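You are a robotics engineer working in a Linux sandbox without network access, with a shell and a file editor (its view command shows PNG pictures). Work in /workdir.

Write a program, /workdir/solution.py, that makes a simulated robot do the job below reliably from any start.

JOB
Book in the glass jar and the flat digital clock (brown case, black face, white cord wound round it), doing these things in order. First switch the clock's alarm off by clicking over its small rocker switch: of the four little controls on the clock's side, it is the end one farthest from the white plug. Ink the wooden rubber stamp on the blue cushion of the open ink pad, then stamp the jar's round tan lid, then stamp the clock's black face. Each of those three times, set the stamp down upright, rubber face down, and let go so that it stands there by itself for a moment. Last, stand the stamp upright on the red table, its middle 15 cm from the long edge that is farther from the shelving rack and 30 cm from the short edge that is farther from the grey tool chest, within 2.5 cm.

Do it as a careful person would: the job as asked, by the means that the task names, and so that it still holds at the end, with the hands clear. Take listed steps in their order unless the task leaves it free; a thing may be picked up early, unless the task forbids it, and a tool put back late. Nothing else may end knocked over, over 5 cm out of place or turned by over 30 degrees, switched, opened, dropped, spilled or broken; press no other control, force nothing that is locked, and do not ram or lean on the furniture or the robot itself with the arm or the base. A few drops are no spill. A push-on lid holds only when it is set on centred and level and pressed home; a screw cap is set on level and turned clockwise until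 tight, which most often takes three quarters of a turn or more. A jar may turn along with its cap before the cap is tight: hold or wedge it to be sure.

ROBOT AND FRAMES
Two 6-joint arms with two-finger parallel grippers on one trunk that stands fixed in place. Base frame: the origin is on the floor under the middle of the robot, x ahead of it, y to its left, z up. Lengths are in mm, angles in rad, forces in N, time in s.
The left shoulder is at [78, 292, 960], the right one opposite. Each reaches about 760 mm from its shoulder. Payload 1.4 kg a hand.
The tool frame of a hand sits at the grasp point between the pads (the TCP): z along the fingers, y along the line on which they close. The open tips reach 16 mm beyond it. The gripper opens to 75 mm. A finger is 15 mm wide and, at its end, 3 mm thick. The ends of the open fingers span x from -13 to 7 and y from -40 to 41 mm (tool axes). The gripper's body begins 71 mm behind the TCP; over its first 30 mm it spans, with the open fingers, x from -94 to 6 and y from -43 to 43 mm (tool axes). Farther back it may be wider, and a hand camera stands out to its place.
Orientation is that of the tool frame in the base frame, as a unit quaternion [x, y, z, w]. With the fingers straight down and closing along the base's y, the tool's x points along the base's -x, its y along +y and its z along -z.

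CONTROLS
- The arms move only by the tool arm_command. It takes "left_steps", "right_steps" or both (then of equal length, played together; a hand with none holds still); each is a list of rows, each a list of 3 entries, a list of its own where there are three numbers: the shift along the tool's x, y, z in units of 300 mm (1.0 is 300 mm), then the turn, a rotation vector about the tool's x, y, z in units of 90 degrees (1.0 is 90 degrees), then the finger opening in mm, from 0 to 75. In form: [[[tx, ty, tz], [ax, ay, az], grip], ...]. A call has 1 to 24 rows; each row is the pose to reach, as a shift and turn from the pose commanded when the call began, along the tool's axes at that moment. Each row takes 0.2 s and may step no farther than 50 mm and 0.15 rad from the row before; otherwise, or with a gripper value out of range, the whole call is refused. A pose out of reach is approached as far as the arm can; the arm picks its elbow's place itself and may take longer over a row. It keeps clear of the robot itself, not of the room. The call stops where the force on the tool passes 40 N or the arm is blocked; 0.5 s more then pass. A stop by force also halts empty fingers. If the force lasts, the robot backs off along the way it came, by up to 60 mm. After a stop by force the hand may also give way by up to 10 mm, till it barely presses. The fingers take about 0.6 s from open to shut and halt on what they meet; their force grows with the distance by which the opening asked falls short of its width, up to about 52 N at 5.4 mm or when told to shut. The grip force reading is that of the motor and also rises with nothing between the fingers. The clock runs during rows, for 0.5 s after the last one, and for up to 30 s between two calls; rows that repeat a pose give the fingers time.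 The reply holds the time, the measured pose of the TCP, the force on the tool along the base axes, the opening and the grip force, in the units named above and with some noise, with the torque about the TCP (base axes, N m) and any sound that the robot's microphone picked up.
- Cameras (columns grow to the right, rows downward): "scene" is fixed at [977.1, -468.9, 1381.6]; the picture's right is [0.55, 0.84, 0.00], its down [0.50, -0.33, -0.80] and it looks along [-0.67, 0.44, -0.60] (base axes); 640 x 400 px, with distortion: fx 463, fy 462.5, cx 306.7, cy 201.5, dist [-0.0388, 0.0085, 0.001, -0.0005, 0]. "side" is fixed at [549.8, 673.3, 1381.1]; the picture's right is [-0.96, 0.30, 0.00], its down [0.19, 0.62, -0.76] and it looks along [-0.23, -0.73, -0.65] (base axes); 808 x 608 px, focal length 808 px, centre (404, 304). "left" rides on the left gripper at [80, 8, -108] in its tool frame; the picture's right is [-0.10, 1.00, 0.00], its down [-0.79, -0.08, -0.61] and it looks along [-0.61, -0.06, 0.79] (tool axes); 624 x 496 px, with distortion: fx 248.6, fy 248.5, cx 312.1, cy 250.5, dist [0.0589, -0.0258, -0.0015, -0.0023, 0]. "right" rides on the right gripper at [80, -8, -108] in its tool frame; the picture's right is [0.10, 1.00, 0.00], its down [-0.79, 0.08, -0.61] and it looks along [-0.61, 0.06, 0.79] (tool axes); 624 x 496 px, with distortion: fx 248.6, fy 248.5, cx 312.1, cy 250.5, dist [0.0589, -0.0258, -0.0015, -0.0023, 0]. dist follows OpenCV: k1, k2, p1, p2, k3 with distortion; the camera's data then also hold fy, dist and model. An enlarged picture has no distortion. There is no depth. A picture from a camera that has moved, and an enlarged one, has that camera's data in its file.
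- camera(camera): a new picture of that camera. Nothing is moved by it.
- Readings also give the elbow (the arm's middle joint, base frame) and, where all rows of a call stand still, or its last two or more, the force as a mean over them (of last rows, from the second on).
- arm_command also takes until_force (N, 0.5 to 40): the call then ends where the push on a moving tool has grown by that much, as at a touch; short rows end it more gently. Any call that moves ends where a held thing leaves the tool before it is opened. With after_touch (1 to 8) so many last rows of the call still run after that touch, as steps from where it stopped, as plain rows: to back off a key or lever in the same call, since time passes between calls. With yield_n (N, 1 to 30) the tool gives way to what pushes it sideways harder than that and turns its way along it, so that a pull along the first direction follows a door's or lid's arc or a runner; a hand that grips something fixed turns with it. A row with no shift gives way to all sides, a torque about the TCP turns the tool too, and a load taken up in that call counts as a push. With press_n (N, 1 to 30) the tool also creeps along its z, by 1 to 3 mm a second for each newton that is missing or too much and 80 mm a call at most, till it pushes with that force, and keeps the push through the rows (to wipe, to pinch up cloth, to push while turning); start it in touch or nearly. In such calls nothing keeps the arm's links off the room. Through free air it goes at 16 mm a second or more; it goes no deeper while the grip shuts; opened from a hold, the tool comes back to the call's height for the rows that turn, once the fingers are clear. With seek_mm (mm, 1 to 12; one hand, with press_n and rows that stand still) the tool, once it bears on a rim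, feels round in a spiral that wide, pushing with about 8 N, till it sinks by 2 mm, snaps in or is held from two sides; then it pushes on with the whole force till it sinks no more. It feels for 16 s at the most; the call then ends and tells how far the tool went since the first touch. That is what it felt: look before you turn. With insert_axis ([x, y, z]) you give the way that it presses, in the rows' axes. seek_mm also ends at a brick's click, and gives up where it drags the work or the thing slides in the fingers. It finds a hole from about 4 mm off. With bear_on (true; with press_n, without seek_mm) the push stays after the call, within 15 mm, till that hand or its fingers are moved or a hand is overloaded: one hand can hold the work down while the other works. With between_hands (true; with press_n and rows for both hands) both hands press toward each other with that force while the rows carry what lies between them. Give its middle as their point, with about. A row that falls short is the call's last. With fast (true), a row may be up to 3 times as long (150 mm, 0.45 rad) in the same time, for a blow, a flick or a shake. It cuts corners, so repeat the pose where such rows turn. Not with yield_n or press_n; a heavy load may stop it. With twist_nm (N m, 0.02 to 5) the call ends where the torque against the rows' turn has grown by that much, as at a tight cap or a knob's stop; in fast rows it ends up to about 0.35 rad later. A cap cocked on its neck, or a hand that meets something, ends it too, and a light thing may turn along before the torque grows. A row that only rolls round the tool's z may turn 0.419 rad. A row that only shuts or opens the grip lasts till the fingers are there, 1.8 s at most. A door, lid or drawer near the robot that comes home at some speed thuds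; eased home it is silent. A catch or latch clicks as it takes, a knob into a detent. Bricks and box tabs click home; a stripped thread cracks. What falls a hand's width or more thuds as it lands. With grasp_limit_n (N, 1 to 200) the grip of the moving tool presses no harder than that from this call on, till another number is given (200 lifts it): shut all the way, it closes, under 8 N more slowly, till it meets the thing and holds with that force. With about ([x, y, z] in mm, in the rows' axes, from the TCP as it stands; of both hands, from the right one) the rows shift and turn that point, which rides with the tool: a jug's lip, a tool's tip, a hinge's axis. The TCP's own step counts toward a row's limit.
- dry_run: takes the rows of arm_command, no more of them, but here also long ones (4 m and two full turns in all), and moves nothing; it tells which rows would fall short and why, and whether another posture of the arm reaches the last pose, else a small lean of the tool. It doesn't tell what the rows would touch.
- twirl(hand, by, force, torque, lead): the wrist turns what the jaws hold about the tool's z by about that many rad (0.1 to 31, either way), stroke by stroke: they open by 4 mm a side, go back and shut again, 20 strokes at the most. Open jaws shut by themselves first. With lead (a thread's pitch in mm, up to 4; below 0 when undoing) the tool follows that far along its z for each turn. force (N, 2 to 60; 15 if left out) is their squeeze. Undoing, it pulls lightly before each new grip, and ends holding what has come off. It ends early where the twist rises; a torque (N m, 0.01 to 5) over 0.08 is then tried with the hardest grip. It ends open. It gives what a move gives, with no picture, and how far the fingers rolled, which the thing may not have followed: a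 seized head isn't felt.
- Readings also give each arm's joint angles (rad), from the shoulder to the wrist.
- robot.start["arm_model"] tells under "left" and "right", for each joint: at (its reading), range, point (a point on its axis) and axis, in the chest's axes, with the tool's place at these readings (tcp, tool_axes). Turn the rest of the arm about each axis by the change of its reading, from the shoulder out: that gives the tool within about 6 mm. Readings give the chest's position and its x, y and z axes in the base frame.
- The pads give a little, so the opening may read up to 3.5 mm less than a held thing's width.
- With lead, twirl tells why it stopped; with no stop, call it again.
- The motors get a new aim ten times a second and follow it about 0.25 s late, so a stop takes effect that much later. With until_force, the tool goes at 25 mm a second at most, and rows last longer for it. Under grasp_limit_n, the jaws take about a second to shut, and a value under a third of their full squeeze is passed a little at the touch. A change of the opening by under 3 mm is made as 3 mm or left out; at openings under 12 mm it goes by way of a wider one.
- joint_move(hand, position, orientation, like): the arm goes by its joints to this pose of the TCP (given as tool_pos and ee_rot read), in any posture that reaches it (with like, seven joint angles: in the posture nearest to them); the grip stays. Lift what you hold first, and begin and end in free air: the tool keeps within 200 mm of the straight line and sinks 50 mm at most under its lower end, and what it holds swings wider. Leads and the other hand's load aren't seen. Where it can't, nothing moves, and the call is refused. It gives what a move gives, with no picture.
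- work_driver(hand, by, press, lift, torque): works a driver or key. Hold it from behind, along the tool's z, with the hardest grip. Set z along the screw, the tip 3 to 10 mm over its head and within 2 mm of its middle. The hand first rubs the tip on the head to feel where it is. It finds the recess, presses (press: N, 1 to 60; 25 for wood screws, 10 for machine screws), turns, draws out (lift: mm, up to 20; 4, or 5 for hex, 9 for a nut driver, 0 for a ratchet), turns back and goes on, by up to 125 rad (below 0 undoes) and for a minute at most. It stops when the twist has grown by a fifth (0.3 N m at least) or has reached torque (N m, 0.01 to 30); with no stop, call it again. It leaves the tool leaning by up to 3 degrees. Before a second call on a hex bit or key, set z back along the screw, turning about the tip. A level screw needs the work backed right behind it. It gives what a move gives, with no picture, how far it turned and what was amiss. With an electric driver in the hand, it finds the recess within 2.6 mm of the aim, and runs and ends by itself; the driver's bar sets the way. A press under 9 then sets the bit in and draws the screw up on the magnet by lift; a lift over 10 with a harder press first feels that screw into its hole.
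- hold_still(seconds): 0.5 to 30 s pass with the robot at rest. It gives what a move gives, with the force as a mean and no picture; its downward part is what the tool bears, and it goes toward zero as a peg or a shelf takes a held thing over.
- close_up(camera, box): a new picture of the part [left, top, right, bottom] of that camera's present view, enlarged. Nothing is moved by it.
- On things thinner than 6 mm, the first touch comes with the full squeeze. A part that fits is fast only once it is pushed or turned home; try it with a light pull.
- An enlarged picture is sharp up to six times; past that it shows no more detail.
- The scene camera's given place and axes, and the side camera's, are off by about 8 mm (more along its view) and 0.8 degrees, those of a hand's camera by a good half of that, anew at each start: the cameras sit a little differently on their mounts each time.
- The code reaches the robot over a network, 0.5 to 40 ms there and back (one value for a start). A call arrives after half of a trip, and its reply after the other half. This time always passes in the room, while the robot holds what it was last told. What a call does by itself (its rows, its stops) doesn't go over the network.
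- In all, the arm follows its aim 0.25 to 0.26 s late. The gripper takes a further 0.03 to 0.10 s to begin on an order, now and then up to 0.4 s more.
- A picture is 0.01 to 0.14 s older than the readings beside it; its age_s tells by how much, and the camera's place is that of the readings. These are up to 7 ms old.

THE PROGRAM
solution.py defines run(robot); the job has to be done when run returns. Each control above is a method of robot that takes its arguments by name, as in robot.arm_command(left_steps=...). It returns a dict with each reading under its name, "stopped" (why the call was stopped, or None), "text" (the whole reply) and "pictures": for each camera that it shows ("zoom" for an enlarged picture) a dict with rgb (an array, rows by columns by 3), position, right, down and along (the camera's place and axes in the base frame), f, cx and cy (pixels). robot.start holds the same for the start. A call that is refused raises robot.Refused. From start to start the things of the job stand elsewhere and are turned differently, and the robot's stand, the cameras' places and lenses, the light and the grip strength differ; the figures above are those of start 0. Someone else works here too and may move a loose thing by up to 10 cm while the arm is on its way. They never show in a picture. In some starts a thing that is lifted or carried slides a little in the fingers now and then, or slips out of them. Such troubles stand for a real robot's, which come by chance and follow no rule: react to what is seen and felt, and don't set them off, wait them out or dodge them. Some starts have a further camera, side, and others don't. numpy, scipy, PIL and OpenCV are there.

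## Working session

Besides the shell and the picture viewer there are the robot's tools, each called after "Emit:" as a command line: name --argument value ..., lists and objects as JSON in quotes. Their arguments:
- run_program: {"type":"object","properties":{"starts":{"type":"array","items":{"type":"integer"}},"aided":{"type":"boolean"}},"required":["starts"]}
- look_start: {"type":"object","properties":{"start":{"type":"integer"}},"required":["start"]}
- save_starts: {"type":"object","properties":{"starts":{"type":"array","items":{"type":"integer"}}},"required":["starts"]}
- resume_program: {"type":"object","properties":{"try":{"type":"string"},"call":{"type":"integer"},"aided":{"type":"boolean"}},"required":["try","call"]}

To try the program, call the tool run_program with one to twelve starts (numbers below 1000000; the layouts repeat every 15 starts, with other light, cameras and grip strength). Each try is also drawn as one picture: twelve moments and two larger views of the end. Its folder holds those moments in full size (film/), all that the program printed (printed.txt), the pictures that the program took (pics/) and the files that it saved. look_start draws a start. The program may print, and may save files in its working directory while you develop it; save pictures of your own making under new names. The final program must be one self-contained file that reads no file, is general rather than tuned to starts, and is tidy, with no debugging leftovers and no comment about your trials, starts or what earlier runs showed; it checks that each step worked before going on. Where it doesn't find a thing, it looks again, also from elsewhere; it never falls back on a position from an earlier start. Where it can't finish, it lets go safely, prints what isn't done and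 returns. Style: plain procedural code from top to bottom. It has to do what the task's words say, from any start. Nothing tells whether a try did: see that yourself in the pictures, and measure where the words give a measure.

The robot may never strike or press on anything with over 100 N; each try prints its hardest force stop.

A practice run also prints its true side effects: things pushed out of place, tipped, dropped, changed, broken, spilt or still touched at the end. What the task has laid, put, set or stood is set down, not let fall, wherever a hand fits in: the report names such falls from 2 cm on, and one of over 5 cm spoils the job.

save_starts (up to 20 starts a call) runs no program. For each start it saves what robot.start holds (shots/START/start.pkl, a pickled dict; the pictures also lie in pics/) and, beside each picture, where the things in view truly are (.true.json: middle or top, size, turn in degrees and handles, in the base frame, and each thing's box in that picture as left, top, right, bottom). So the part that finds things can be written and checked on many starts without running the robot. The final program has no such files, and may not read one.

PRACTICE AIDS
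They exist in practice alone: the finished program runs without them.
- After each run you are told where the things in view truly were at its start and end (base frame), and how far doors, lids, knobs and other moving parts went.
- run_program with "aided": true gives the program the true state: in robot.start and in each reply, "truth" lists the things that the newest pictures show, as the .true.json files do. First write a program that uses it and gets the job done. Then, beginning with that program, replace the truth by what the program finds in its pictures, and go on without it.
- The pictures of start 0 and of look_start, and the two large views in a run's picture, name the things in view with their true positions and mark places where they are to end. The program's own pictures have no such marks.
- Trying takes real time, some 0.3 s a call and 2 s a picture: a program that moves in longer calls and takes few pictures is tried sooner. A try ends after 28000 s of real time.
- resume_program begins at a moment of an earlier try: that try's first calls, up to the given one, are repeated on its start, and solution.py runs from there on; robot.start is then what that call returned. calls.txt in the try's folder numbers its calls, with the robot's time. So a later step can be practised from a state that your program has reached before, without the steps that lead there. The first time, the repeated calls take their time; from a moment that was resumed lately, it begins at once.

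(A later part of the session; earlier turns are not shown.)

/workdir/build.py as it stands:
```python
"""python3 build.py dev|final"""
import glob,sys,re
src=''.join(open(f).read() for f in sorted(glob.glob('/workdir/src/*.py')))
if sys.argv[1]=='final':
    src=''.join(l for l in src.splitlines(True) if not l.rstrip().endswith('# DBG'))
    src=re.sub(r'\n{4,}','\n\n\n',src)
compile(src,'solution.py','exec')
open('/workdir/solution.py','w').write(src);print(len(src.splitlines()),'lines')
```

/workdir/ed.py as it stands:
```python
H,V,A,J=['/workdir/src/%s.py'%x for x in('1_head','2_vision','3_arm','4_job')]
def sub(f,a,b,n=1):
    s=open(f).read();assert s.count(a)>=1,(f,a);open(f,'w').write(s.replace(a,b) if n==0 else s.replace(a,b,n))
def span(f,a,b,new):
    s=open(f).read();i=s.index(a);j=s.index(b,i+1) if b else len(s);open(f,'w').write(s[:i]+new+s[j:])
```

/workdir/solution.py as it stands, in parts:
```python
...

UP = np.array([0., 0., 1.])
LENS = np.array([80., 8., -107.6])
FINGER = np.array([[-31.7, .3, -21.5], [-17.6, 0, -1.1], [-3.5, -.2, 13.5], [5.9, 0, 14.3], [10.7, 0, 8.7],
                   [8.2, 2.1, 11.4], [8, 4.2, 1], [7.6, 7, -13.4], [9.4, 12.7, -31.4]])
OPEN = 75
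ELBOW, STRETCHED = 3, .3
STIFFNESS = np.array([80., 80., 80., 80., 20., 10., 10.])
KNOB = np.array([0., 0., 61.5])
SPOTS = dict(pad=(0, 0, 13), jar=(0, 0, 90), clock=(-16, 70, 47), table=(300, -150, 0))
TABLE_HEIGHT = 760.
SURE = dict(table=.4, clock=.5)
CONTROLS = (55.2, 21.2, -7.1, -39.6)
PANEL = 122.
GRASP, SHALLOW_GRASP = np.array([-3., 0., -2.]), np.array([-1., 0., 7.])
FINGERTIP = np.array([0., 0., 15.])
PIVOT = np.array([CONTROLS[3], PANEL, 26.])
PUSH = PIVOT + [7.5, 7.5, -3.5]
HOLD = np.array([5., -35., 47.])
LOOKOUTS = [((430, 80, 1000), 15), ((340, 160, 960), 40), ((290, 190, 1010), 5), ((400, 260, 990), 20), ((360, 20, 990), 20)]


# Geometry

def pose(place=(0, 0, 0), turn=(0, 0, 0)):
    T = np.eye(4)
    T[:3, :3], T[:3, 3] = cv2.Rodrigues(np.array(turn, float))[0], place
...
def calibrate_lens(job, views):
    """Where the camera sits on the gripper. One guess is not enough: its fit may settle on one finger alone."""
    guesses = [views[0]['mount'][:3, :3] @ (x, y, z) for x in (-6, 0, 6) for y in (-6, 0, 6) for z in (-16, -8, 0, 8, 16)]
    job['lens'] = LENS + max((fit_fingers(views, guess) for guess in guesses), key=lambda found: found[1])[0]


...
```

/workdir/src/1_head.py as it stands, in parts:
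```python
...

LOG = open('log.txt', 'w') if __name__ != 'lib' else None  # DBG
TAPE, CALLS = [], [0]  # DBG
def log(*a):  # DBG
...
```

```bash
cd /workdir; cat > e31.py <<'EOF'
from ed import *
span(H,"UP = np.array([0., 0., 1.])","\nLOG = open(",'''UP = np.array([0., 0., 1.])

# The robot, in the tool's frame: the camera's nominal place, a finger's outline, and where the fingers touch and hold
LENS = np.array([80., 8., -107.6])
FINGER = np.array([[-31.7, .3, -21.5], [-17.6, 0, -1.1], [-3.5, -.2, 13.5], [5.9, 0, 14.3], [10.7, 0, 8.7],
                   [8.2, 2.1, 11.4], [8, 4.2, 1], [7.6, 7, -13.4], [9.4, 12.7, -31.4]])
FINGERTIP = np.array([0., 0., 15.])
GRASP, SHALLOW_GRASP = np.array([-3., 0., -2.]), np.array([-1., 0., 7.])
OPEN = 75
ELBOW, STRETCHED = 3, .3    # the elbow's number among the joints, and its least angle
STIFFNESS = np.array([80., 80., 80., 80., 20., 10., 10.])    # N m per rad, joint by joint

# The things, each in its own frame
TABLE_HEIGHT = 760.
KNOB = np.array([0., 0., 61.5])    # the middle of the stamp's knob
SPOTS = dict(pad=(0, 0, 13), jar=(0, 0, 90), clock=(-16, 70, 47), table=(300, -150, 0))    # where the stamp is to stand
PANEL, CONTROLS = 122., (55.2, 21.2, -7.1, -39.6)    # y of the clock's side, and x of its controls from the plug on
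PIVOT = np.array([CONTROLS[3], PANEL, 26.])    # the rocker's axle
PUSH = PIVOT + [7.5, 7.5, -3.5]    # where the fingertip presses the rocker
HOLD = np.array([5., -35., 47.])    # where the other hand holds the clock down

# Looking: the hand's places and tilts (degrees) for a view over the table, and the share of an outline that must be seen
LOOKOUTS = [((430, 80, 1000), 15), ((340, 160, 960), 40), ((290, 190, 1010), 5), ((400, 260, 990), 20), ((360, 20, 990), 20)]
SURE = dict(table=.4, clock=.5)
''')
sub(V,'"""Where the camera sits on the gripper. One guess is not enough: its fit may settle on one finger alone."""','"""Where the camera sits on the gripper: of the fits from a grid of guesses, the one that suits both fingers best."""')
print('ok')
EOF
cp solution.py pre31.py; python3 e31.py && python3 build.py final && python3 - <<'EOF'
import numpy as np,ast
a={'__name__':'lib'};b={'__name__':'lib'}
exec(open('/workdir/pre31.py').read(),a);exec(open('/workdir/solution.py').read(),b)
print(set(a)^set(b),[k for k in a if k.isupper() and repr(a[k])!=repr(b[k])])
EOF
awk 'length>130 {print FNR": "length}' solution.py; sed -n 1,40p solution.py; cp solution.py final_027.py
```

```text
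ok
1119 lines
set() []
"""Switch the clock's alarm off, ink the stamp, stamp the jar's lid and the clock, and stand the stamp on its spot.

The left arm does the job, guided by its own camera. Things are found by fitting their known outlines to a picture.
Poses are 4 x 4 matrices in the base frame; a thing's origin is the middle of its foot. Lengths are in mm.
"""
import cv2
import numpy as np
from scipy.spatial.transform import Rotation

UP = np.array([0., 0., 1.])

# The robot, in the tool's frame: the camera's nominal place, a finger's outline, and where the fingers touch and hold
LENS = np.array([80., 8., -107.6])
FINGER = np.array([[-31.7, .3, -21.5], [-17.6, 0, -1.1], [-3.5, -.2, 13.5], [5.9, 0, 14.3], [10.7, 0, 8.7],
                   [8.2, 2.1, 11.4], [8, 4.2, 1], [7.6, 7, -13.4], [9.4, 12.7, -31.4]])
FINGERTIP = np.array([0., 0., 15.])
GRASP, SHALLOW_GRASP = np.array([-3., 0., -2.]), np.array([-1., 0., 7.])
OPEN = 75
ELBOW, STRETCHED = 3, .3    # the elbow's number among the joints, and its least angle
STIFFNESS = np.array([80., 80., 80., 80., 20., 10., 10.])    # N m per rad, joint by joint

# The things, each in its own frame
TABLE_HEIGHT = 760.
KNOB = np.array([0., 0., 61.5])    # the middle of the stamp's knob
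SPOTS = dict(pad=(0, 0, 13), jar=(0, 0, 90), clock=(-16, 70, 47), table=(300, -150, 0))    # where the stamp is to stand
PANEL, CONTROLS = 122., (55.2, 21.2, -7.1, -39.6)    # y of the clock's side, and x of its controls from the plug on
PIVOT = np.array([CONTROLS[3], PANEL, 26.])    # the rocker's axle
PUSH = PIVOT + [7.5, 7.5, -3.5]    # where the fingertip presses the rocker
HOLD = np.array([5., -35., 47.])    # where the other hand holds the clock down

# Looking: the hand's places and tilts (degrees) for a view over the table, and the share of an outline that must be seen
LOOKOUTS = [((430, 80, 1000), 15), ((340, 160, 960), 40), ((290, 190, 1010), 5), ((400, 260, 990), 20), ((360, 20, 990), 20)]
SURE = dict(table=.4, clock=.5)


# Geometry

def pose(place=(0, 0, 0), turn=(0, 0, 0)):
    T = np.eye(4)
    T[:3, :3], T[:3, 3] = cv2.Rodrigues(np.array(turn, float))[0], place
```

Emit:
run_program --starts '[130,131,132,133,134,135,136,137,138,139,140,141]'

```text
start 130: the program ran to its end; ended at 303 s after 186 calls; force stops 0; side effects: none; picture: runs/027_start130/film.png
truly, at the start (base frame, mm): alarm switch middle [434.0, -136.0, 786.0], turned to 12.0 degrees (shut -12.0, open 12.0); rubber stamp middle [460.0, 106.0, 799.0], turned -135.0 degrees; ink pad top [367.0, 69.0, 774.0], turned 131.0 degrees; lid middle [573.0, 134.0, 837.0], turned -135.0 degrees; digital clock middle [551.0, -196.0, 785.0], turned -135.0 degrees; red table top [1079.0, 351.0, 760.0], turned -135.0 degrees; ink pad middle [340.0, 45.0, 768.0], turned 131.0 degrees; frosted glass jar middle [573.0, 134.0, 797.0], turned -135.0 degrees; hour button middle [502.0, -70.0, 786.0], slid to -0.0 (shut 0.0, open 2.0); minute button middle [477.0, -94.0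, 786.0], slid to -0.0 (shut 0.0, open 2.0); clock plug middle [509.0, -97.0, 814.0], turned -42.0 degrees; alarm set button middle [457.0, -113.0, 786.0], slid to -0.0 (shut 0.0, open 2.0); number 6 strip outlet middle [581.0, -29.0, 789.0], slid to -0.0 (shut 0.0, open 0.0); number 5 strip outlet middle [624.0, 29.0, 789.0], slid to -0.0 (shut 0.0, open 0.0); clock cord middle [527.0, -176.0, 792.0]; number 4 strip outlet middle [666.0, 86.0, 789.0], slid to -0.0 (shut 0.0, open 0.0)
truly, at the end (base frame, mm): alarm switch middle [434.0, -135.0, 786.0], turned to -12.0 degrees (shut -12.0, open 12.0); rubber stamp middle [495.0, 218.0, 799.0], turned 81.0 degrees; ink pad top [367.0, 69.0, 774.0], turned 131.0 degrees; lid middle [573.0, 134.0, 837.0], turned -135.0 degrees; digital clock middle [551.0, -196.0, 785.0], turned -135.0 degrees; red table top [1079.0, 351.0, 760.0], turned -135.0 degrees; ink pad middle [340.0, 45.0, 768.0], turned 131.0 degrees; frosted glass jar middle [573.0, 134.0, 797.0], turned -135.0 degrees; hour button middle [502.0, -70.0, 786.0], slid to -0.0 (shut 0.0, open 2.0); minute button middle [477.0, -94.0, 786.0], slid to -0.0 (shut 0.0, open 2.0); clock plug middle [509.0, -97.0, 814.0], turned -42.0 degrees; alarm set button middle [457.0, -114.0, 786.0], slid to -0.0 (shut 0.0, open 2.0); number 6 strip outlet middle [581.0, -29.0, 789.0], slid to -0.0 (shut 0.0, open 0.0); number 5 strip outlet middle [624.0, 29.0, 789.0], slid to -0.0 (shut 0.0, open 0.0); number 4 strip outlet middle [666.0, 86.0, 789.0], slid to -0.0 (shut 0.0, open 0.0); clock cord middle [527.0, -176.0, 792.0]
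truly, parts that move: alarm switch turns from -12 (shut) to 12 (open) degrees: 12 at the start, -12 to 12 on the way, -12 at the end; hour button slides from 0 (shut) to 2 (open) mm: -0 at the start, -0 to -0 on the way, -0 at the end; minute button slides from 0 (shut) to 2 (open) mm: -0 at the start, -0 to -0 on the way, -0 at the end; alarm set button slides from 0 (shut) to 2 (open) mm: -0 at the start, -0 to -0 on the way, -0 at the end; number 6 strip outlet slides from 0 (shut) to 0 (open) mm: -0 at the start, -0 to -0 on the way, -0 at the end; number 5 strip outlet slides from 0 (shut) to 0 (open) mm: -0 at the start, -0 to -0 on the way, -0 at the end; number 4 strip outlet slides from 0 (shut) to 0 (open) mm: -0 at the start, -0 to -0 on the way, -0 at the end; number 3 strip outlet slides from 0 (shut) to 0 (open) mm: -0 at the start, -0 to -0 on the way, -0 at the end
Done.

start 131: the program ran to its end; ended at 303 s after 185 calls; force stops 0; side effects: none; picture: runs/027_start131/film.png
truly, at the start (base frame, mm): alarm switch middle [434.0, -65.0, 786.0], turned to 12.0 degrees (shut -12.0, open 12.0); rubber stamp middle [460.0, 177.0, 799.0], turned -135.0 degrees; ink pad top [295.0, 120.0, 774.0], turned -128.0 degrees; lid middle [573.0, 205.0, 837.0], turned -135.0 degrees; digital clock middle [551.0, -126.0, 785.0], turned -135.0 degrees; red table top [1079.0, 421.0, 760.0], turned -135.0 degrees; ink pad middle [324.0, 98.0, 768.0], turned -128.0 degrees; frosted glass jar middle [573.0, 205.0, 797.0], turned -135.0 degrees; hour button middle [502.0, 1.0, 786.0], slid to -0.0 (shut 0.0, open 2.0); minute button middle [477.0, -23.0, 786.0], slid to -0.0 (shut 0.0, open 2.0); clock plug middle [509.0, -27.0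, 814.0], turned -42.0 degrees; alarm set button middle [457.0, -43.0, 786.0], slid to -0.0 (shut 0.0, open 2.0); number 6 strip outlet middle [581.0, 42.0, 789.0], slid to -0.0 (shut 0.0, open 0.0); number 5 strip outlet middle [624.0, 99.0, 789.0], slid to -0.0 (shut 0.0, open 0.0); number 4 strip outlet middle [666.0, 157.0, 789.0], slid to -0.0 (shut 0.0, open 0.0); upright masking tape strip middle [686.0, -284.0, 862.0], turned -132.0 degrees
truly, at the end (base frame, mm): alarm switch middle [434.0, -65.0, 786.0], turned to -12.0 degrees (shut -12.0, open 12.0); rubber stamp middle [490.0, 296.0, 799.0], turned -99.0 degrees; ink pad top [295.0, 120.0, 774.0], turned -128.0 degrees; lid middle [573.0, 205.0, 837.0], turned -135.0 degrees; digital clock middle [551.0, -126.0, 785.0], turned -135.0 degrees; red table top [1079.0, 421.0, 760.0], turned -135.0 degrees; ink pad middle [324.0, 98.0, 768.0], turned -128.0 degrees; frosted glass jar middle [573.0, 205.0, 797.0], turned -135.0 degrees; hour button middle [502.0, 1.0, 786.0], slid to -0.0 (shut 0.0, open 2.0); minute button middle [477.0, -23.0, 786.0], slid to -0.0 (shut 0.0, open 2.0); clock plug middle [508.0, -27.0, 814.0], turned -42.0 degrees; alarm set button middle [457.0, -43.0, 786.0], slid to -0.0 (shut 0.0, open 2.0); number 6 strip outlet middle [581.0, 42.0, 789.0], slid to -0.0 (shut 0.0, open 0.0); number 5 strip outlet middle [624.0, 99.0, 789.0], slid to -0.0 (shut 0.0, open 0.0); number 4 strip outlet middle [666.0, 157.0, 789.0], slid to -0.0 (shut 0.0, open 0.0); power strip middle [649.0, 84.0, 779.0], turned -127.0 degrees
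truly, parts that move: alarm switch turns from -12 (shut) to 12 (open) degrees: 12 at the start, -12 to 12 on the way, -12 at the end; hour button slides from 0 (shut) to 2 (open) mm: -0 at the start, -0 to -0 on the way, -0 at the end; minute button slides from 0 (shut) to 2 (open) mm: -0 at the start, -0 to -0 on the way, -0 at the end; alarm set button slides from 0 (shut) to 2 (open) mm: -0 at the start, -0 to -0 on the way, -0 at the end; number 6 strip outlet slides from 0 (shut) to 0 (open) mm: -0 at the start, -0 to -0 on the way, -0 at the end; number 5 strip outlet slides from 0 (shut) to 0 (open) mm: -0 at the start, -0 to -0 on the way, -0 at the end; number 4 strip outlet slides from 0 (shut) to 0 (open) mm: -0 at the start, -0 to -0 on the way, -0 at the end; number 3 strip outlet slides from 0 (shut) to 0 (open) mm: -0 at the start, -0 to -0 on the way, -0 at the end
Done.

start 132: the program ran to its end; ended at 325 s after 204 calls; force stops 0; side effects: none; picture: runs/027_start132/film.png
truly, at the start (base frame, mm): alarm switch middle [469.0, -100.0, 786.0], turned to 12.0 degrees (shut -12.0, open 12.0); rubber stamp middle [495.0, 142.0, 799.0], turned -135.0 degrees; ink pad top [373.0, 109.0, 774.0], turned -161.0 degrees; lid middle [608.0, 170.0, 837.0], turned -135.0 degrees; digital clock middle [586.0, -161.0, 785.0], turned -135.0 degrees; red table top [1115.0, 386.0, 760.0], turned -135.0 degrees; ink pad middle [385.0, 75.0, 768.0], turned -161.0 degrees; frosted glass jar middle [608.0, 170.0, 797.0], turned -135.0 degrees; alarm set button middle [493.0, -78.0, 786.0], slid to -0.0 (shut 0.0, open 2.0); clock plug middle [544.0, -62.0, 814.0], turned -42.0 degrees; number 6 strip outlet middle [616.0, 7.0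, 789.0], slid to -0.0 (shut 0.0, open 0.0); number 5 strip outlet middle [659.0, 64.0, 789.0], slid to -0.0 (shut 0.0, open 0.0)
truly, at the end (base frame, mm): alarm switch middle [470.0, -100.0, 786.0], turned to -12.0 degrees (shut -12.0, open 12.0); rubber stamp middle [523.0, 262.0, 799.0], turned -99.0 degrees; ink pad top [373.0, 109.0, 774.0], turned -161.0 degrees; lid middle [608.0, 170.0, 837.0], turned -135.0 degrees; digital clock middle [586.0, -161.0, 785.0], turned -135.0 degrees; red table top [1115.0, 386.0, 760.0], turned -135.0 degrees; ink pad middle [385.0, 75.0, 768.0], turned -161.0 degrees; frosted glass jar middle [608.0, 170.0, 797.0], turned -135.0 degrees; hour button middle [537.0, -35.0, 786.0], slid to -0.0 (shut 0.0, open 2.0); minute button middle [513.0, -59.0, 786.0], slid to -0.0 (shut 0.0, open 2.0); clock plug middle [544.0, -62.0, 814.0], turned -42.0 degrees; alarm set button middle [493.0, -78.0, 786.0], slid to -0.0 (shut 0.0, open 2.0); number 6 strip outlet middle [616.0, 7.0, 789.0], slid to -0.0 (shut 0.0, open 0.0); number 5 strip outlet middle [659.0, 64.0, 789.0], slid to -0.0 (shut 0.0, open 0.0); number 4 strip outlet middle [702.0, 121.0, 789.0], slid to -0.0 (shut 0.0, open 0.0); power strip middle [684.0, 49.0, 779.0], turned -127.0 degrees
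truly, parts that move: alarm switch turns from -12 (shut) to 12 (open) degrees: 12 at the start, -12 to 12 on the way, -12 at the end; alarm set button slides from 0 (shut) to 2 (open) mm: -0 at the start, -0 to -0 on the way, -0 at the end; number 6 strip outlet slides from 0 (shut) to 0 (open) mm: -0 at the start, -0 to -0 on the way, -0 at the end; number 5 strip outlet slides from 0 (shut) to 0 (open) mm: -0 at the start, -0 to -0 on the way, -0 at the end; number 3 strip outlet slides from 0 (shut) to 0 (open) mm: -0 at the start, -0 to -0 on the way, -0 at the end; number 4 strip outlet slides from 0 (shut) to 0 (open) mm: -0 at the start, -0 to -0 on the way, -0 at the end; hour button slides from 0 (shut) to 2 (open) mm: -0 at the start, -0 to -0 on the way, -0 at the end; minute button slides from 0 (shut) to 2 (open) mm: -0 at the start, -0 to -0 on the way, -0 at the end
Done.

start 133: the program ran to its end; ended at 291 s after 179 calls; force stops 0; side effects: none; picture: runs/027_start133/film.png
truly, at the start (base frame, mm): alarm switch middle [434.0, -136.0, 786.0], turned to 12.0 degrees (shut -12.0, open 12.0); rubber stamp middle [460.0, 106.0, 799.0], turned -135.0 degrees; ink pad top [328.0, 78.0, 774.0], turned -166.0 degrees; lid middle [573.0, 134.0, 837.0], turned -135.0 degrees; digital clock middle [551.0, -196.0, 785.0], turned -135.0 degrees; red table top [1079.0, 351.0, 760.0], turned -135.0 degrees; ink pad middle [337.0, 43.0, 768.0], turned -166.0 degrees; frosted glass jar middle [573.0, 134.0, 797.0], turned -135.0 degrees; hour button middle [502.0, -70.0, 786.0], slid to -0.0 (shut 0.0, open 2.0); minute button middle [477.0, -94.0, 786.0], slid to -0.0 (shut 0.0, open 2.0); clock plug middle [509.0, -97.0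, 814.0], turned -42.0 degrees; alarm set button middle [457.0, -113.0, 786.0], slid to -0.0 (shut 0.0, open 2.0); number 6 strip outlet middle [581.0, -29.0, 789.0], slid to -0.0 (shut 0.0, open 0.0); number 5 strip outlet middle [624.0, 29.0, 789.0], slid to -0.0 (shut 0.0, open 0.0); number 4 strip outlet middle [666.0, 86.0, 789.0], slid to -0.0 (shut 0.0, open 0.0); power strip middle [649.0, 14.0, 779.0], turned -127.0 degrees
truly, at the end (base frame, mm): alarm switch middle [434.0, -135.0, 786.0], turned to -12.0 degrees (shut -12.0, open 12.0); rubber stamp middle [494.0, 221.0, 799.0], turned -99.0 degrees; ink pad top [328.0, 78.0, 774.0], turned -166.0 degrees; lid middle [573.0, 134.0, 837.0], turned -135.0 degrees; digital clock middle [551.0, -196.0, 785.0], turned -135.0 degrees; red table top [1079.0, 351.0, 760.0], turned -135.0 degrees; ink pad middle [337.0, 43.0, 768.0], turned -166.0 degrees; frosted glass jar middle [573.0, 134.0, 797.0], turned -135.0 degrees; hour button middle [502.0, -70.0, 786.0], slid to -0.0 (shut 0.0, open 2.0); minute button middle [477.0, -94.0, 786.0], slid to -0.0 (shut 0.0, open 2.0); clock plug middle [508.0, -97.0, 814.0], turned -42.0 degrees; alarm set button middle [457.0, -114.0, 786.0], slid to -0.0 (shut 0.0, open 2.0); number 6 strip outlet middle [581.0, -29.0, 789.0], slid to -0.0 (shut 0.0, open 0.0); number 5 strip outlet middle [624.0, 29.0, 789.0], slid to -0.0 (shut 0.0, open 0.0); number 4 strip outlet middle [666.0, 86.0, 789.0], slid to -0.0 (shut 0.0, open 0.0); clock cord middle [527.0, -176.0, 792.0]
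truly, parts that move: alarm switch turns from -12 (shut) to 12 (open) degrees: 12 at the start, -12 to 12 on the way, -12 at the end; hour button slides from 0 (shut) to 2 (open) mm: -0 at the start, -0 to -0 on the way, -0 at the end; minute button slides from 0 (shut) to 2 (open) mm: -0 at the start, -0 to -0 on the way, -0 at the end; alarm set button slides from 0 (shut) to 2 (open) mm: -0 at the start, -0 to -0 on the way, -0 at the end; number 6 strip outlet slides from 0 (shut) to 0 (open) mm: -0 at the start, -0 to -0 on the way, -0 at the end; number 5 strip outlet slides from 0 (shut) to 0 (open) mm: -0 at the start, -0 to -0 on the way, -0 at the end; number 4 strip outlet slides from 0 (shut) to 0 (open) mm: -0 at the start, -0 to -0 on the way, -0 at the end; number 3 strip outlet slides from 0 (shut) to 0 (open) mm: -0 at the start, -0 to -0 on the way, -0 at the end
Done.

start 134: the program ran to its end; ended at 306 s after 190 calls; force stops 0; side effects: none; picture: runs/027_start134/film.png
truly, at the start (base frame, mm): alarm switch middle [469.0, -100.0, 786.0], turned to 12.0 degrees (shut -12.0, open 12.0); rubber stamp middle [495.0, 141.0, 799.0], turned -135.0 degrees; ink pad top [443.0, 53.0, 774.0], turned 148.0 degrees; lid middle [608.0, 170.0, 837.0], turned -135.0 degrees; digital clock middle [586.0, -161.0, 785.0], turned -135.0 degrees; red table top [1115.0, 386.0, 760.0], turned -135.0 degrees; ink pad middle [424.0, 22.0, 768.0], turned 148.0 degrees; minute button middle [513.0, -59.0, 786.0], slid to -0.0 (shut 0.0, open 2.0); alarm set button middle [493.0, -78.0, 786.0], slid to -0.0 (shut 0.0, open 2.0); hour button middle [537.0, -35.0, 786.0], slid to -0.0 (shut 0.0, open 2.0); frosted glass jar middle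 [608.0, 170.0, 797.0], turned -135.0 degrees; clock plug middle [544.0, -62.0, 814.0], turned -42.0 degrees; number 6 strip outlet middle [616.0, 7.0, 789.0], slid to -0.0 (shut 0.0, open 0.0); number 5 strip outlet middle [659.0, 64.0, 789.0], slid to -0.0 (shut 0.0, open 0.0)
truly, at the end (base frame, mm): alarm switch middle [470.0, -100.0, 786.0], turned to -12.0 degrees (shut -12.0, open 12.0); rubber stamp middle [530.0, 252.0, 799.0], turned -99.0 degrees; ink pad top [443.0, 53.0, 774.0], turned 148.0 degrees; lid middle [608.0, 170.0, 837.0], turned -135.0 degrees; digital clock middle [586.0, -161.0, 785.0], turned -135.0 degrees; red table top [1115.0, 386.0, 760.0], turned -135.0 degrees; ink pad middle [424.0, 22.0, 768.0], turned 148.0 degrees; frosted glass jar middle [608.0, 170.0, 797.0], turned -135.0 degrees; hour button middle [537.0, -35.0, 786.0], slid to -0.0 (shut 0.0, open 2.0); minute button middle [513.0, -59.0, 786.0], slid to -0.0 (shut 0.0, open 2.0); clock plug middle [544.0, -62.0, 814.0], turned -42.0 degrees; alarm set button middle [493.0, -78.0, 786.0], slid to -0.0 (shut 0.0, open 2.0); number 6 strip outlet middle [616.0, 7.0, 789.0], slid to -0.0 (shut 0.0, open 0.0); number 5 strip outlet middle [659.0, 64.0, 789.0], slid to -0.0 (shut 0.0, open 0.0); number 4 strip outlet middle [702.0, 121.0, 789.0], slid to -0.0 (shut 0.0, open 0.0); power strip middle [684.0, 49.0, 779.0], turned -127.0 degrees
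truly, parts that move: alarm switch turns from -12 (shut) to 12 (open) degrees: 12 at the start, -12 to 12 on the way, -12 at the end; minute button slides from 0 (shut) to 2 (open) mm: -0 at the start, -0 to -0 on the way, -0 at the end; alarm set button slides from 0 (shut) to 2 (open) mm: -0 at the start, -0 to -0 on the way, -0 at the end; hour button slides from 0 (shut) to 2 (open) mm: -0 at the start, -0 to -0 on the way, -0 at the end; number 6 strip outlet slides from 0 (shut) to 0 (open) mm: -0 at the start, -0 to -0 on the way, -0 at the end; number 5 strip outlet slides from 0 (shut) to 0 (open) mm: -0 at the start, -0 to -0 on the way, -0 at the end; number 3 strip outlet slides from 0 (shut) to 0 (open) mm: -0 at the start, -0 to -0 on the way, -0 at the end; number 4 strip outlet slides from 0 (shut) to 0 (open) mm: -0 at the start, -0 to -0 on the way, -0 at the end
Done.

start 135: the program ran to its end; ended at 296 s after 181 calls; force stops 0; side effects: none; picture: runs/027_start135/film.png
truly, at the start (base frame, mm): alarm switch middle [469.0, -100.0, 786.0], turned to 12.0 degrees (shut -12.0, open 12.0); rubber stamp middle [495.0, 142.0, 799.0], turned -135.0 degrees; ink pad top [367.0, 229.0, 774.0], turned -163.0 degrees; lid middle [608.0, 170.0, 837.0], turned -135.0 degrees; digital clock middle [586.0, -161.0, 785.0], turned -135.0 degrees; red table top [1115.0, 386.0, 760.0], turned -135.0 degrees; ink pad middle [377.0, 194.0, 768.0], turned -163.0 degrees; frosted glass jar middle [608.0, 170.0, 797.0], turned -135.0 degrees; minute button middle [513.0, -58.0, 786.0], slid to -0.0 (shut 0.0, open 2.0); hour button middle [537.0, -34.0, 786.0], slid to -0.0 (shut 0.0, open 2.0); alarm set button middle [493.0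, -78.0, 786.0], slid to -0.0 (shut 0.0, open 2.0); clock plug middle [544.0, -62.0, 814.0], turned -42.0 degrees; number 6 strip outlet middle [616.0, 7.0, 789.0], slid to -0.0 (shut 0.0, open 0.0); number 5 strip outlet middle [659.0, 64.0, 789.0], slid to -0.0 (shut 0.0, open 0.0)
truly, at the end (base frame, mm): alarm switch middle [470.0, -100.0, 786.0], turned to -12.0 degrees (shut -12.0, open 12.0); rubber stamp middle [525.0, 253.0, 799.0], turned -99.0 degrees; ink pad top [367.0, 229.0, 774.0], turned -163.0 degrees; lid middle [608.0, 170.0, 837.0], turned -135.0 degrees; digital clock middle [586.0, -161.0, 785.0], turned -135.0 degrees; red table top [1115.0, 386.0, 760.0], turned -135.0 degrees; ink pad middle [378.0, 194.0, 768.0], turned -163.0 degrees; frosted glass jar middle [608.0, 170.0, 797.0], turned -135.0 degrees; hour button middle [537.0, -34.0, 786.0], slid to -0.0 (shut 0.0, open 2.0); minute button middle [513.0, -58.0, 786.0], slid to -0.0 (shut 0.0, open 2.0); clock plug middle [544.0, -62.0, 814.0], turned -42.0 degrees; alarm set button middle [493.0, -78.0, 786.0], slid to -0.0 (shut 0.0, open 2.0); number 6 strip outlet middle [616.0, 7.0, 789.0], slid to -0.0 (shut 0.0, open 0.0); number 5 strip outlet middle [659.0, 64.0, 789.0], slid to -0.0 (shut 0.0, open 0.0); number 4 strip outlet middle [702.0, 121.0, 789.0], slid to -0.0 (shut 0.0, open 0.0); power strip middle [684.0, 49.0, 779.0], turned -127.0 degrees
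truly, parts that move: alarm switch turns from -12 (shut) to 12 (open) degrees: 12 at the start, -12 to 12 on the way, -12 at the end; minute button slides from 0 (shut) to 2 (open) mm: -0 at the start, -0 to -0 on the way, -0 at the end; hour button slides from 0 (shut) to 2 (open) mm: -0 at the start, -0 to -0 on the way, -0 at the end; alarm set button slides from 0 (shut) to 2 (open) mm: -0 at the start, -0 to -0 on the way, -0 at the end; number 6 strip outlet slides from 0 (shut) to 0 (open) mm: -0 at the start, -0 to -0 on the way, -0 at the end; number 5 strip outlet slides from 0 (shut) to 0 (open) mm: -0 at the start, -0 to -0 on the way, -0 at the end; number 3 strip outlet slides from 0 (shut) to 0 (open) mm: -0 at the start, -0 to -0 on the way, -0 at the end; number 4 strip outlet slides from 0 (shut) to 0 (open) mm: -0 at the start, -0 to -0 on the way, -0 at the end
Done.

start 136: the program ran to its end; ended at 300 s after 182 calls; force stops 0; side effects: none; picture: runs/027_start136/film.png
truly, at the start (base frame, mm): alarm switch middle [469.0, -100.0, 786.0], turned to 12.0 degrees (shut -12.0, open 12.0); rubber stamp middle [495.0, 142.0, 799.0], turned -135.0 degrees; ink pad top [457.0, 20.0, 774.0], turned 70.0 degrees; lid middle [608.0, 170.0, 837.0], turned -135.0 degrees; digital clock middle [586.0, -161.0, 785.0], turned -135.0 degrees; red table top [1115.0, 386.0, 760.0], turned -135.0 degrees; ink pad middle [423.0, 33.0, 768.0], turned 70.0 degrees; frosted glass jar middle [608.0, 170.0, 797.0], turned -135.0 degrees; alarm set button middle [493.0, -78.0, 786.0], slid to -0.0 (shut 0.0, open 2.0); clock plug middle [544.0, -62.0, 814.0], turned -42.0 degrees; number 6 strip outlet middle [616.0, 7.0, 789.0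], slid to -0.0 (shut 0.0, open 0.0)
truly, at the end (base frame, mm): alarm switch middle [470.0, -100.0, 786.0], turned to -12.0 degrees (shut -12.0, open 12.0); rubber stamp middle [523.0, 260.0, 799.0], turned -99.0 degrees; ink pad top [457.0, 20.0, 774.0], turned 70.0 degrees; lid middle [608.0, 170.0, 837.0], turned -135.0 degrees; digital clock middle [586.0, -161.0, 785.0], turned -135.0 degrees; red table top [1115.0, 386.0, 760.0], turned -135.0 degrees; ink pad middle [423.0, 33.0, 768.0], turned 70.0 degrees; frosted glass jar middle [608.0, 170.0, 797.0], turned -135.0 degrees; hour button middle [537.0, -35.0, 786.0], slid to -0.0 (shut 0.0, open 2.0); minute button middle [513.0, -58.0, 786.0], slid to -0.0 (shut 0.0, open 2.0); clock plug middle [544.0, -62.0, 814.0], turned -42.0 degrees; alarm set button middle [493.0, -78.0, 786.0], slid to -0.0 (shut 0.0, open 2.0); number 6 strip outlet middle [616.0, 7.0, 789.0], slid to -0.0 (shut 0.0, open 0.0); number 5 strip outlet middle [659.0, 64.0, 789.0], slid to -0.0 (shut 0.0, open 0.0); number 4 strip outlet middle [702.0, 121.0, 789.0], slid to -0.0 (shut 0.0, open 0.0); power strip middle [684.0, 49.0, 779.0], turned -127.0 degrees
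truly, parts that move: alarm switch turns from -12 (shut) to 12 (open) degrees: 12 at the start, -12 to 12 on the way, -12 at the end; alarm set button slides from 0 (shut) to 2 (open) mm: -0 at the start, -0 to -0 on the way, -0 at the end; number 6 strip outlet slides from 0 (shut) to 0 (open) mm: -0 at the start, -0 to -0 on the way, -0 at the end; number 5 strip outlet slides from 0 (shut) to 0 (open) mm: -0 at the start, -0 to -0 on the way, -0 at the end; number 3 strip outlet slides from 0 (shut) to 0 (open) mm: -0 at the start, -0 to -0 on the way, -0 at the end; number 4 strip outlet slides from 0 (shut) to 0 (open) mm: -0 at the start, -0 to -0 on the way, -0 at the end; hour button slides from 0 (shut) to 2 (open) mm: -0 at the start, -0 to -0 on the way, -0 at the end; minute button slides from 0 (shut) to 2 (open) mm: -0 at the start, -0 to -0 on the way, -0 at the end
Done.

start 137: the program ran to its end; ended at 295 s after 178 calls; force stops 0; side effects: none; picture: runs/027_start137/film.png
truly, at the start (base frame, mm): alarm switch middle [469.0, -100.0, 786.0], turned to 12.0 degrees (shut -12.0, open 12.0); rubber stamp middle [495.0, 141.0, 799.0], turned -135.0 degrees; ink pad top [340.0, 162.0, 774.0], turned -40.0 degrees; lid middle [608.0, 170.0, 837.0], turned -135.0 degrees; digital clock middle [586.0, -161.0, 785.0], turned -135.0 degrees; red table top [1115.0, 386.0, 760.0], turned -135.0 degrees; ink pad middle [363.0, 189.0, 768.0], turned -40.0 degrees; frosted glass jar middle [608.0, 170.0, 797.0], turned -135.0 degrees; hour button middle [537.0, -35.0, 786.0], slid to -0.0 (shut 0.0, open 2.0); minute button middle [513.0, -59.0, 786.0], slid to -0.0 (shut 0.0, open 2.0); clock plug middle [544.0, -62.0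, 814.0], turned -42.0 degrees; alarm set button middle [493.0, -78.0, 786.0], slid to -0.0 (shut 0.0, open 2.0); number 6 strip outlet middle [616.0, 7.0, 789.0], slid to -0.0 (shut 0.0, open 0.0); number 5 strip outlet middle [659.0, 64.0, 789.0], slid to -0.0 (shut 0.0, open 0.0)
truly, at the end (base frame, mm): alarm switch middle [470.0, -100.0, 786.0], turned to -12.0 degrees (shut -12.0, open 12.0); rubber stamp middle [523.0, 254.0, 799.0], turned 81.0 degrees; ink pad top [340.0, 162.0, 774.0], turned -40.0 degrees; lid middle [608.0, 170.0, 837.0], turned -135.0 degrees; digital clock middle [586.0, -161.0, 785.0], turned -135.0 degrees; red table top [1115.0, 386.0, 760.0], turned -135.0 degrees; ink pad middle [363.0, 189.0, 768.0], turned -40.0 degrees; frosted glass jar middle [608.0, 170.0, 797.0], turned -135.0 degrees; hour button middle [537.0, -35.0, 786.0], slid to -0.0 (shut 0.0, open 2.0); minute button middle [513.0, -59.0, 786.0], slid to -0.0 (shut 0.0, open 2.0); clock plug middle [544.0, -62.0, 814.0], turned -42.0 degrees; alarm set button middle [493.0, -78.0, 786.0], slid to -0.0 (shut 0.0, open 2.0); number 6 strip outlet middle [616.0, 7.0, 789.0], slid to -0.0 (shut 0.0, open 0.0); number 5 strip outlet middle [659.0, 64.0, 789.0], slid to -0.0 (shut 0.0, open 0.0); number 4 strip outlet middle [702.0, 121.0, 789.0], slid to -0.0 (shut 0.0, open 0.0); power strip middle [684.0, 49.0, 779.0], turned -127.0 degrees
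truly, parts that move: alarm switch turns from -12 (shut) to 12 (open) degrees: 12 at the start, -12 to 12 on the way, -12 at the end; hour button slides from 0 (shut) to 2 (open) mm: -0 at the start, -0 to -0 on the way, -0 at the end; minute button slides from 0 (shut) to 2 (open) mm: -0 at the start, -0 to -0 on the way, -0 at the end; alarm set button slides from 0 (shut) to 2 (open) mm: -0 at the start, -0 to -0 on the way, -0 at the end; number 6 strip outlet slides from 0 (shut) to 0 (open) mm: -0 at the start, -0 to -0 on the way, -0 at the end; number 5 strip outlet slides from 0 (shut) to 0 (open) mm: -0 at the start, -0 to -0 on the way, -0 at the end; number 3 strip outlet slides from 0 (shut) to 0 (open) mm: -0 at the start, -0 to -0 on the way, -0 at the end; number 4 strip outlet slides from 0 (shut) to 0 (open) mm: -0 at the start, -0 to -0 on the way, -0 at the end
Done.

start 138: the program ran to its end; ended at 312 s after 184 calls; force stops 0; side effects: none; picture: runs/027_start138/film.png
truly, at the start (base frame, mm): alarm switch middle [505.0, -136.0, 786.0], turned to 12.0 degrees (shut -12.0, open 12.0); rubber stamp middle [530.0, 106.0, 799.0], turned -135.0 degrees; ink pad top [425.0, 18.0, 774.0], turned -138.0 degrees; lid middle [643.0, 134.0, 837.0], turned -135.0 degrees; digital clock middle [621.0, -196.0, 785.0], turned -135.0 degrees; red table top [1150.0, 351.0, 760.0], turned -135.0 degrees; ink pad middle [449.0, -9.0, 768.0], turned -138.0 degrees; frosted glass jar middle [643.0, 134.0, 797.0], turned -135.0 degrees; alarm set button middle [528.0, -113.0, 786.0], slid to -0.0 (shut 0.0, open 2.0); clock plug middle [579.0, -97.0, 814.0], turned -42.0 degrees
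truly, at the end (base frame, mm): alarm switch middle [506.0, -136.0, 786.0], turned to -12.0 degrees (shut -12.0, open 12.0); rubber stamp middle [558.0, 229.0, 799.0], turned -98.0 degrees; ink pad top [425.0, 18.0, 774.0], turned -138.0 degrees; lid middle [643.0, 134.0, 837.0], turned -135.0 degrees; digital clock middle [622.0, -197.0, 785.0], turned -135.0 degrees; red table top [1150.0, 351.0, 760.0], turned -135.0 degrees; ink pad middle [449.0, -9.0, 768.0], turned -138.0 degrees; frosted glass jar middle [643.0, 134.0, 797.0], turned -135.0 degrees; hour button middle [573.0, -70.0, 786.0], slid to -0.0 (shut 0.0, open 2.0); minute button middle [548.0, -94.0, 786.0], slid to -0.0 (shut 0.0, open 2.0); clock plug middle [579.0, -98.0, 814.0], turned -42.0 degrees; alarm set button middle [529.0, -114.0, 786.0], slid to -0.0 (shut 0.0, open 2.0); number 6 strip outlet middle [652.0, -29.0, 789.0], slid to -0.0 (shut 0.0, open 0.0); number 5 strip outlet middle [694.0, 29.0, 789.0], slid to -0.0 (shut 0.0, open 0.0); number 4 strip outlet middle [737.0, 86.0, 789.0], slid to -0.0 (shut 0.0, open 0.0); power strip middle [719.0, 14.0, 779.0], turned -127.0 degrees
truly, parts that move: alarm switch turns from -12 (shut) to 12 (open) degrees: 12 at the start, -12 to 12 on the way, -12 at the end; alarm set button slides from 0 (shut) to 2 (open) mm: -0 at the start, -0 to -0 on the way, -0 at the end; number 6 strip outlet slides from 0 (shut) to 0 (open) mm: -0 at the start, -0 to -0 on the way, -0 at the end; number 5 strip outlet slides from 0 (shut) to 0 (open) mm: -0 at the start, -0 to -0 on the way, -0 at the end; number 3 strip outlet slides from 0 (shut) to 0 (open) mm: -0 at the start, -0 to -0 on the way, -0 at the end; number 4 strip outlet slides from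 0 (shut) to 0 (open) mm: -0 at the start, -0 to -0 on the way, -0 at the end; hour button slides from 0 (shut) to 2 (open) mm: -0 at the start, -0 to -0 on the way, -0 at the end; minute button slides from 0 (shut) to 2 (open) mm: -0 at the start, -0 to -0 on the way, -0 at the end
Done.

start 139: the program ran to its end; ended at 305 s after 191 calls; force stops 0; side effects: none; picture: runs/027_start139/film.png
truly, at the start (base frame, mm): alarm switch middle [434.0, -65.0, 786.0], turned to 12.0 degrees (shut -12.0, open 12.0); rubber stamp middle [460.0, 177.0, 799.0], turned -135.0 degrees; ink pad top [338.0, 153.0, 774.0], turned 45.0 degrees; lid middle [573.0, 205.0, 837.0], turned -135.0 degrees; digital clock middle [551.0, -126.0, 785.0], turned -135.0 degrees; red table top [1079.0, 421.0, 760.0], turned -135.0 degrees; ink pad middle [312.0, 179.0, 768.0], turned 45.0 degrees; minute button middle [477.0, -23.0, 786.0], slid to -0.0 (shut 0.0, open 2.0); alarm set button middle [457.0, -43.0, 786.0], slid to -0.0 (shut 0.0, open 2.0); frosted glass jar middle [573.0, 205.0, 797.0], turned -135.0 degrees; clock plug middle [509.0, -27.0, 814.0], turned -42.0 degrees; number 6 strip outlet middle [581.0, 42.0, 789.0], slid to -0.0 (shut 0.0, open 0.0); number 5 strip outlet middle [624.0, 99.0, 789.0], slid to -0.0 (shut 0.0, open 0.0); clock cord middle [527.0, -105.0, 792.0]; number 4 strip outlet middle [666.0, 157.0, 789.0], slid to -0.0 (shut 0.0, open 0.0); power strip middle [649.0, 84.0, 779.0], turned -127.0 degrees
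truly, at the end (base frame, mm): alarm switch middle [435.0, -65.0, 786.0], turned to -12.0 degrees (shut -12.0, open 12.0); rubber stamp middle [488.0, 284.0, 799.0], turned -98.0 degrees; ink pad top [338.0, 153.0, 774.0], turned 45.0 degrees; lid middle [573.0, 205.0, 837.0], turned -135.0 degrees; digital clock middle [552.0, -126.0, 785.0], turned -135.0 degrees; red table top [1079.0, 421.0, 760.0], turned -135.0 degrees; ink pad middle [312.0, 179.0, 768.0], turned 45.0 degrees; frosted glass jar middle [573.0, 205.0, 797.0], turned -135.0 degrees; hour button middle [502.0, 0.0, 786.0], slid to -0.0 (shut 0.0, open 2.0); minute button middle [478.0, -24.0, 786.0], slid to -0.0 (shut 0.0, open 2.0); clock plug middle [509.0, -27.0, 814.0], turned -42.0 degrees; alarm set button middle [458.0, -43.0, 786.0], slid to -0.0 (shut 0.0, open 2.0); number 6 strip outlet middle [581.0, 42.0, 789.0], slid to -0.0 (shut 0.0, open 0.0); number 5 strip outlet middle [624.0, 99.0, 789.0], slid to -0.0 (shut 0.0, open 0.0); number 4 strip outlet middle [666.0, 157.0, 789.0], slid to -0.0 (shut 0.0, open 0.0); power strip middle [649.0, 84.0, 779.0], turned -127.0 degrees
truly, parts that move: alarm switch turns from -12 (shut) to 12 (open) degrees: 12 at the start, -12 to 12 on the way, -12 at the end; minute button slides from 0 (shut) to 2 (open) mm: -0 at the start, -0 to -0 on the way, -0 at the end; alarm set button slides from 0 (shut) to 2 (open) mm: -0 at the start, -0 to -0 on the way, -0 at the end; number 6 strip outlet slides from 0 (shut) to 0 (open) mm: -0 at the start, -0 to -0 on the way, -0 at the end; number 5 strip outlet slides from 0 (shut) to 0 (open) mm: -0 at the start, -0 to -0 on the way, -0 at the end; number 4 strip outlet slides from 0 (shut) to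 0 (open) mm: -0 at the start, -0 to -0 on the way, -0 at the end; number 3 strip outlet slides from 0 (shut) to 0 (open) mm: -0 at the start, -0 to -0 on the way, -0 at the end; hour button slides from 0 (shut) to 2 (open) mm: -0 at the start, -0 to -0 on the way, -0 at the end
Done.

start 140: the program ran to its end; ended at 305 s after 184 calls; force stops 0; side effects: none; picture: runs/027_start140/film.png
truly, at the start (base frame, mm): rubber stamp middle [530.0, 177.0, 799.0], turned -135.0 degrees; ink pad top [411.0, 63.0, 774.0], turned -15.0 degrees; lid middle [643.0, 205.0, 837.0], turned -135.0 degrees; digital clock middle [621.0, -126.0, 785.0], turned -135.0 degrees; red table top [1150.0, 421.0, 760.0], turned -135.0 degrees; ink pad middle [420.0, 97.0, 768.0], turned -15.0 degrees; hour button middle [572.0, 1.0, 786.0], slid to -0.0 (shut 0.0, open 2.0); clock plug middle [579.0, -26.0, 814.0], turned -42.0 degrees; frosted glass jar middle [643.0, 205.0, 797.0], turned -135.0 degrees; number 6 strip outlet middle [652.0, 42.0, 789.0], slid to -0.0 (shut 0.0, open 0.0)
truly, at the end (base frame, mm): alarm switch middle [505.0, -65.0, 786.0], turned to -12.0 degrees (shut -12.0, open 12.0); rubber stamp middle [562.0, 289.0, 799.0], turned -100.0 degrees; ink pad top [411.0, 63.0, 774.0], turned -15.0 degrees; lid middle [643.0, 205.0, 837.0], turned -135.0 degrees; digital clock middle [621.0, -126.0, 785.0], turned -135.0 degrees; red table top [1150.0, 421.0, 760.0], turned -135.0 degrees; ink pad middle [420.0, 97.0, 768.0], turned -15.0 degrees; frosted glass jar middle [643.0, 205.0, 797.0], turned -135.0 degrees; hour button middle [572.0, 1.0, 786.0], slid to -0.0 (shut 0.0, open 2.0); minute button middle [548.0, -23.0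, 786.0], slid to -0.0 (shut 0.0, open 2.0); clock plug middle [579.0, -27.0, 814.0], turned -42.0 degrees; alarm set button middle [528.0, -43.0, 786.0], slid to -0.0 (shut 0.0, open 2.0); number 6 strip outlet middle [652.0, 42.0, 789.0], slid to -0.0 (shut 0.0, open 0.0); number 5 strip outlet middle [694.0, 100.0, 789.0], slid to -0.0 (shut 0.0, open 0.0); number 4 strip outlet middle [737.0, 157.0, 789.0], slid to -0.0 (shut 0.0, open 0.0); power strip middle [719.0, 85.0, 779.0], turned -127.0 degrees
truly, parts that move: hour button slides from 0 (shut) to 2 (open) mm: -0 at the start, -0 to -0 on the way, -0 at the end; number 6 strip outlet slides from 0 (shut) to 0 (open) mm: -0 at the start, -0 to -0 on the way, -0 at the end; number 5 strip outlet slides from 0 (shut) to 0 (open) mm: -0 at the start, -0 to -0 on the way, -0 at the end; number 3 strip outlet slides from 0 (shut) to 0 (open) mm: -0 at the start, -0 to -0 on the way, -0 at the end; number 2 strip outlet slides from 0 (shut) to 0 (open) mm: -0 at the start, -0 to -0 on the way, -0 at the end; number 4 strip outlet slides from 0 (shut) to 0 (open) mm: -0 at the start, -0 to -0 on the way, -0 at the end; alarm switch turns from -12 (shut) to 12 (open) degrees: 12 at the start, -12 to 12 on the way, -12 at the end; minute button slides from 0 (shut) to 2 (open) mm: -0 at the start, -0 to -0 on the way, -0 at the end
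Done.

start 141: the program ran to its end; ended at 309 s after 183 calls; force stops 0; side effects: none; picture: runs/027_start141/film.png
truly, at the start (base frame, mm): alarm switch middle [469.0, -100.0, 786.0], turned to 12.0 degrees (shut -12.0, open 12.0); rubber stamp middle [495.0, 141.0, 799.0], turned -135.0 degrees; ink pad top [344.0, 60.0, 774.0], turned -45.0 degrees; lid middle [608.0, 170.0, 837.0], turned -135.0 degrees; digital clock middle [586.0, -161.0, 785.0], turned -135.0 degrees; red table top [1115.0, 386.0, 760.0], turned -135.0 degrees; ink pad middle [370.0, 85.0, 768.0], turned -45.0 degrees; frosted glass jar middle [608.0, 170.0, 797.0], turned -135.0 degrees; minute button middle [513.0, -59.0, 786.0], slid to -0.0 (shut 0.0, open 2.0); alarm set button middle [493.0, -78.0, 786.0], slid to -0.0 (shut 0.0, open 2.0); clock plug middle [544.0, -62.0, 814.0], turned -42.0 degrees; number 6 strip outlet middle [616.0, 7.0, 789.0], slid to -0.0 (shut 0.0, open 0.0)
truly, at the end (base frame, mm): alarm switch middle [470.0, -100.0, 786.0], turned to -12.0 degrees (shut -12.0, open 12.0); rubber stamp middle [525.0, 262.0, 799.0], turned -100.0 degrees; ink pad top [344.0, 60.0, 774.0], turned -45.0 degrees; lid middle [608.0, 170.0, 837.0], turned -135.0 degrees; digital clock middle [586.0, -161.0, 785.0], turned -135.0 degrees; red table top [1115.0, 386.0, 760.0], turned -135.0 degrees; ink pad middle [370.0, 85.0, 768.0], turned -45.0 degrees; frosted glass jar middle [608.0, 170.0, 797.0], turned -135.0 degrees; hour button middle [537.0, -35.0, 786.0], slid to -0.0 (shut 0.0, open 2.0); minute button middle [513.0, -59.0, 786.0], slid to -0.0 (shut 0.0, open 2.0); clock plug middle [544.0, -62.0, 814.0], turned -42.0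 degrees; alarm set button middle [493.0, -78.0, 786.0], slid to -0.0 (shut 0.0, open 2.0); number 6 strip outlet middle [616.0, 7.0, 789.0], slid to -0.0 (shut 0.0, open 0.0); number 5 strip outlet middle [659.0, 64.0, 789.0], slid to -0.0 (shut 0.0, open 0.0); number 4 strip outlet middle [702.0, 121.0, 789.0], slid to -0.0 (shut 0.0, open 0.0); power strip middle [684.0, 49.0, 779.0], turned -127.0 degrees
truly, parts that move: alarm switch turns from -12 (shut) to 12 (open) degrees: 12 at the start, -12 to 12 on the way, -12 at the end; minute button slides from 0 (shut) to 2 (open) mm: -0 at the start, -0 to -0 on the way, -0 at the end; alarm set button slides from 0 (shut) to 2 (open) mm: -0 at the start, -0 to -0 on the way, -0 at the end; number 6 strip outlet slides from 0 (shut) to 0 (open) mm: -0 at the start, -0 to -0 on the way, -0 at the end; number 5 strip outlet slides from 0 (shut) to 0 (open) mm: -0 at the start, -0 to -0 on the way, -0 at the end; number 3 strip outlet slides from 0 (shut) to 0 (open) mm: -0 at the start, -0 to -0 on the way, -0 at the end; hour button slides from 0 (shut) to 2 (open) mm: -0 at the start, -0 to -0 on the way, -0 at the end; number 4 strip outlet slides from 0 (shut) to 0 (open) mm: -0 at the start, -0 to -0 on the way, -0 at the end
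Done.
```

```bash
cd /workdir; cmp solution.py final_027.py && echo same
python3 - <<'EOF'
import numpy as np
# true table middle and stamp middle at the end, from the run's report
R={130:((1079,351),(495,218)),131:((1079,421),(490,296)),132:((1115,386),(523,262)),133:((1079,351),(494,221)),134:((1115,386),(530,252)),135:((1115,386),(525,253)),136:((1115,386),(523,260)),137:((1115,386),(523,254)),138:((1150,351),(558,229)),139:((1079,421),(488,284)),140:((1150,421),(562,289)),141:((1115,386),(525,262))}
for s,(t,p) in R.items(): print(s, round(float(np.linalg.norm(np.subtract(p,np.add(t,(-592,-131))))),1))
EOF
ls runs/027_start130; ls runs/027_start130/pics | head -8; ls runs/027_start130/film; grep -n "hold_still" -A1 runs/027_start130/calls.txt | cut -c1-160; for s in $(seq 130 141); do echo $s $(grep -c hold_still runs/027_start$s/calls.txt) $(cat runs/027_start$s/printed.txt); done
```

```text
same
130 8.2
131 6.7
132 7.0
133 7.1
134 7.6
135 2.8
136 5.0
137 1.0
138 9.0
139 6.1
140 4.1
141 7.3
calls.txt
film
film.png
pics
printed.txt
solution.py
000_left.json
000_left.png
000_right.json
000_right.png
000_scene.json
000_scene.png
000_side.json
000_side.png
00_0s.png
01_24s.png
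02_40s.png
03_65s.png
04_85s.png
05_108s.png
06_128s.png
07_152s.png
08_179s.png
09_225s.png
10_268s.png
11_303s.png
82:82 149.5 s hold_still
83-83 149.5 s camera
--
113:113 195.6 s hold_still
114-114 195.6 s camera
--
148:148 244.2 s hold_still
149-149 244.2 s camera
--
183:183 297.9 s hold_still
184-184 297.9 s camera
130 4 Done.
131 4 Done.
132 4 Done.
133 4 Done.
134 4 Done.
135 4 Done.
136 4 Done.
137 4 Done.
138 4 Done.
139 4 Done.
140 4 Done.
141 4 Done.
```

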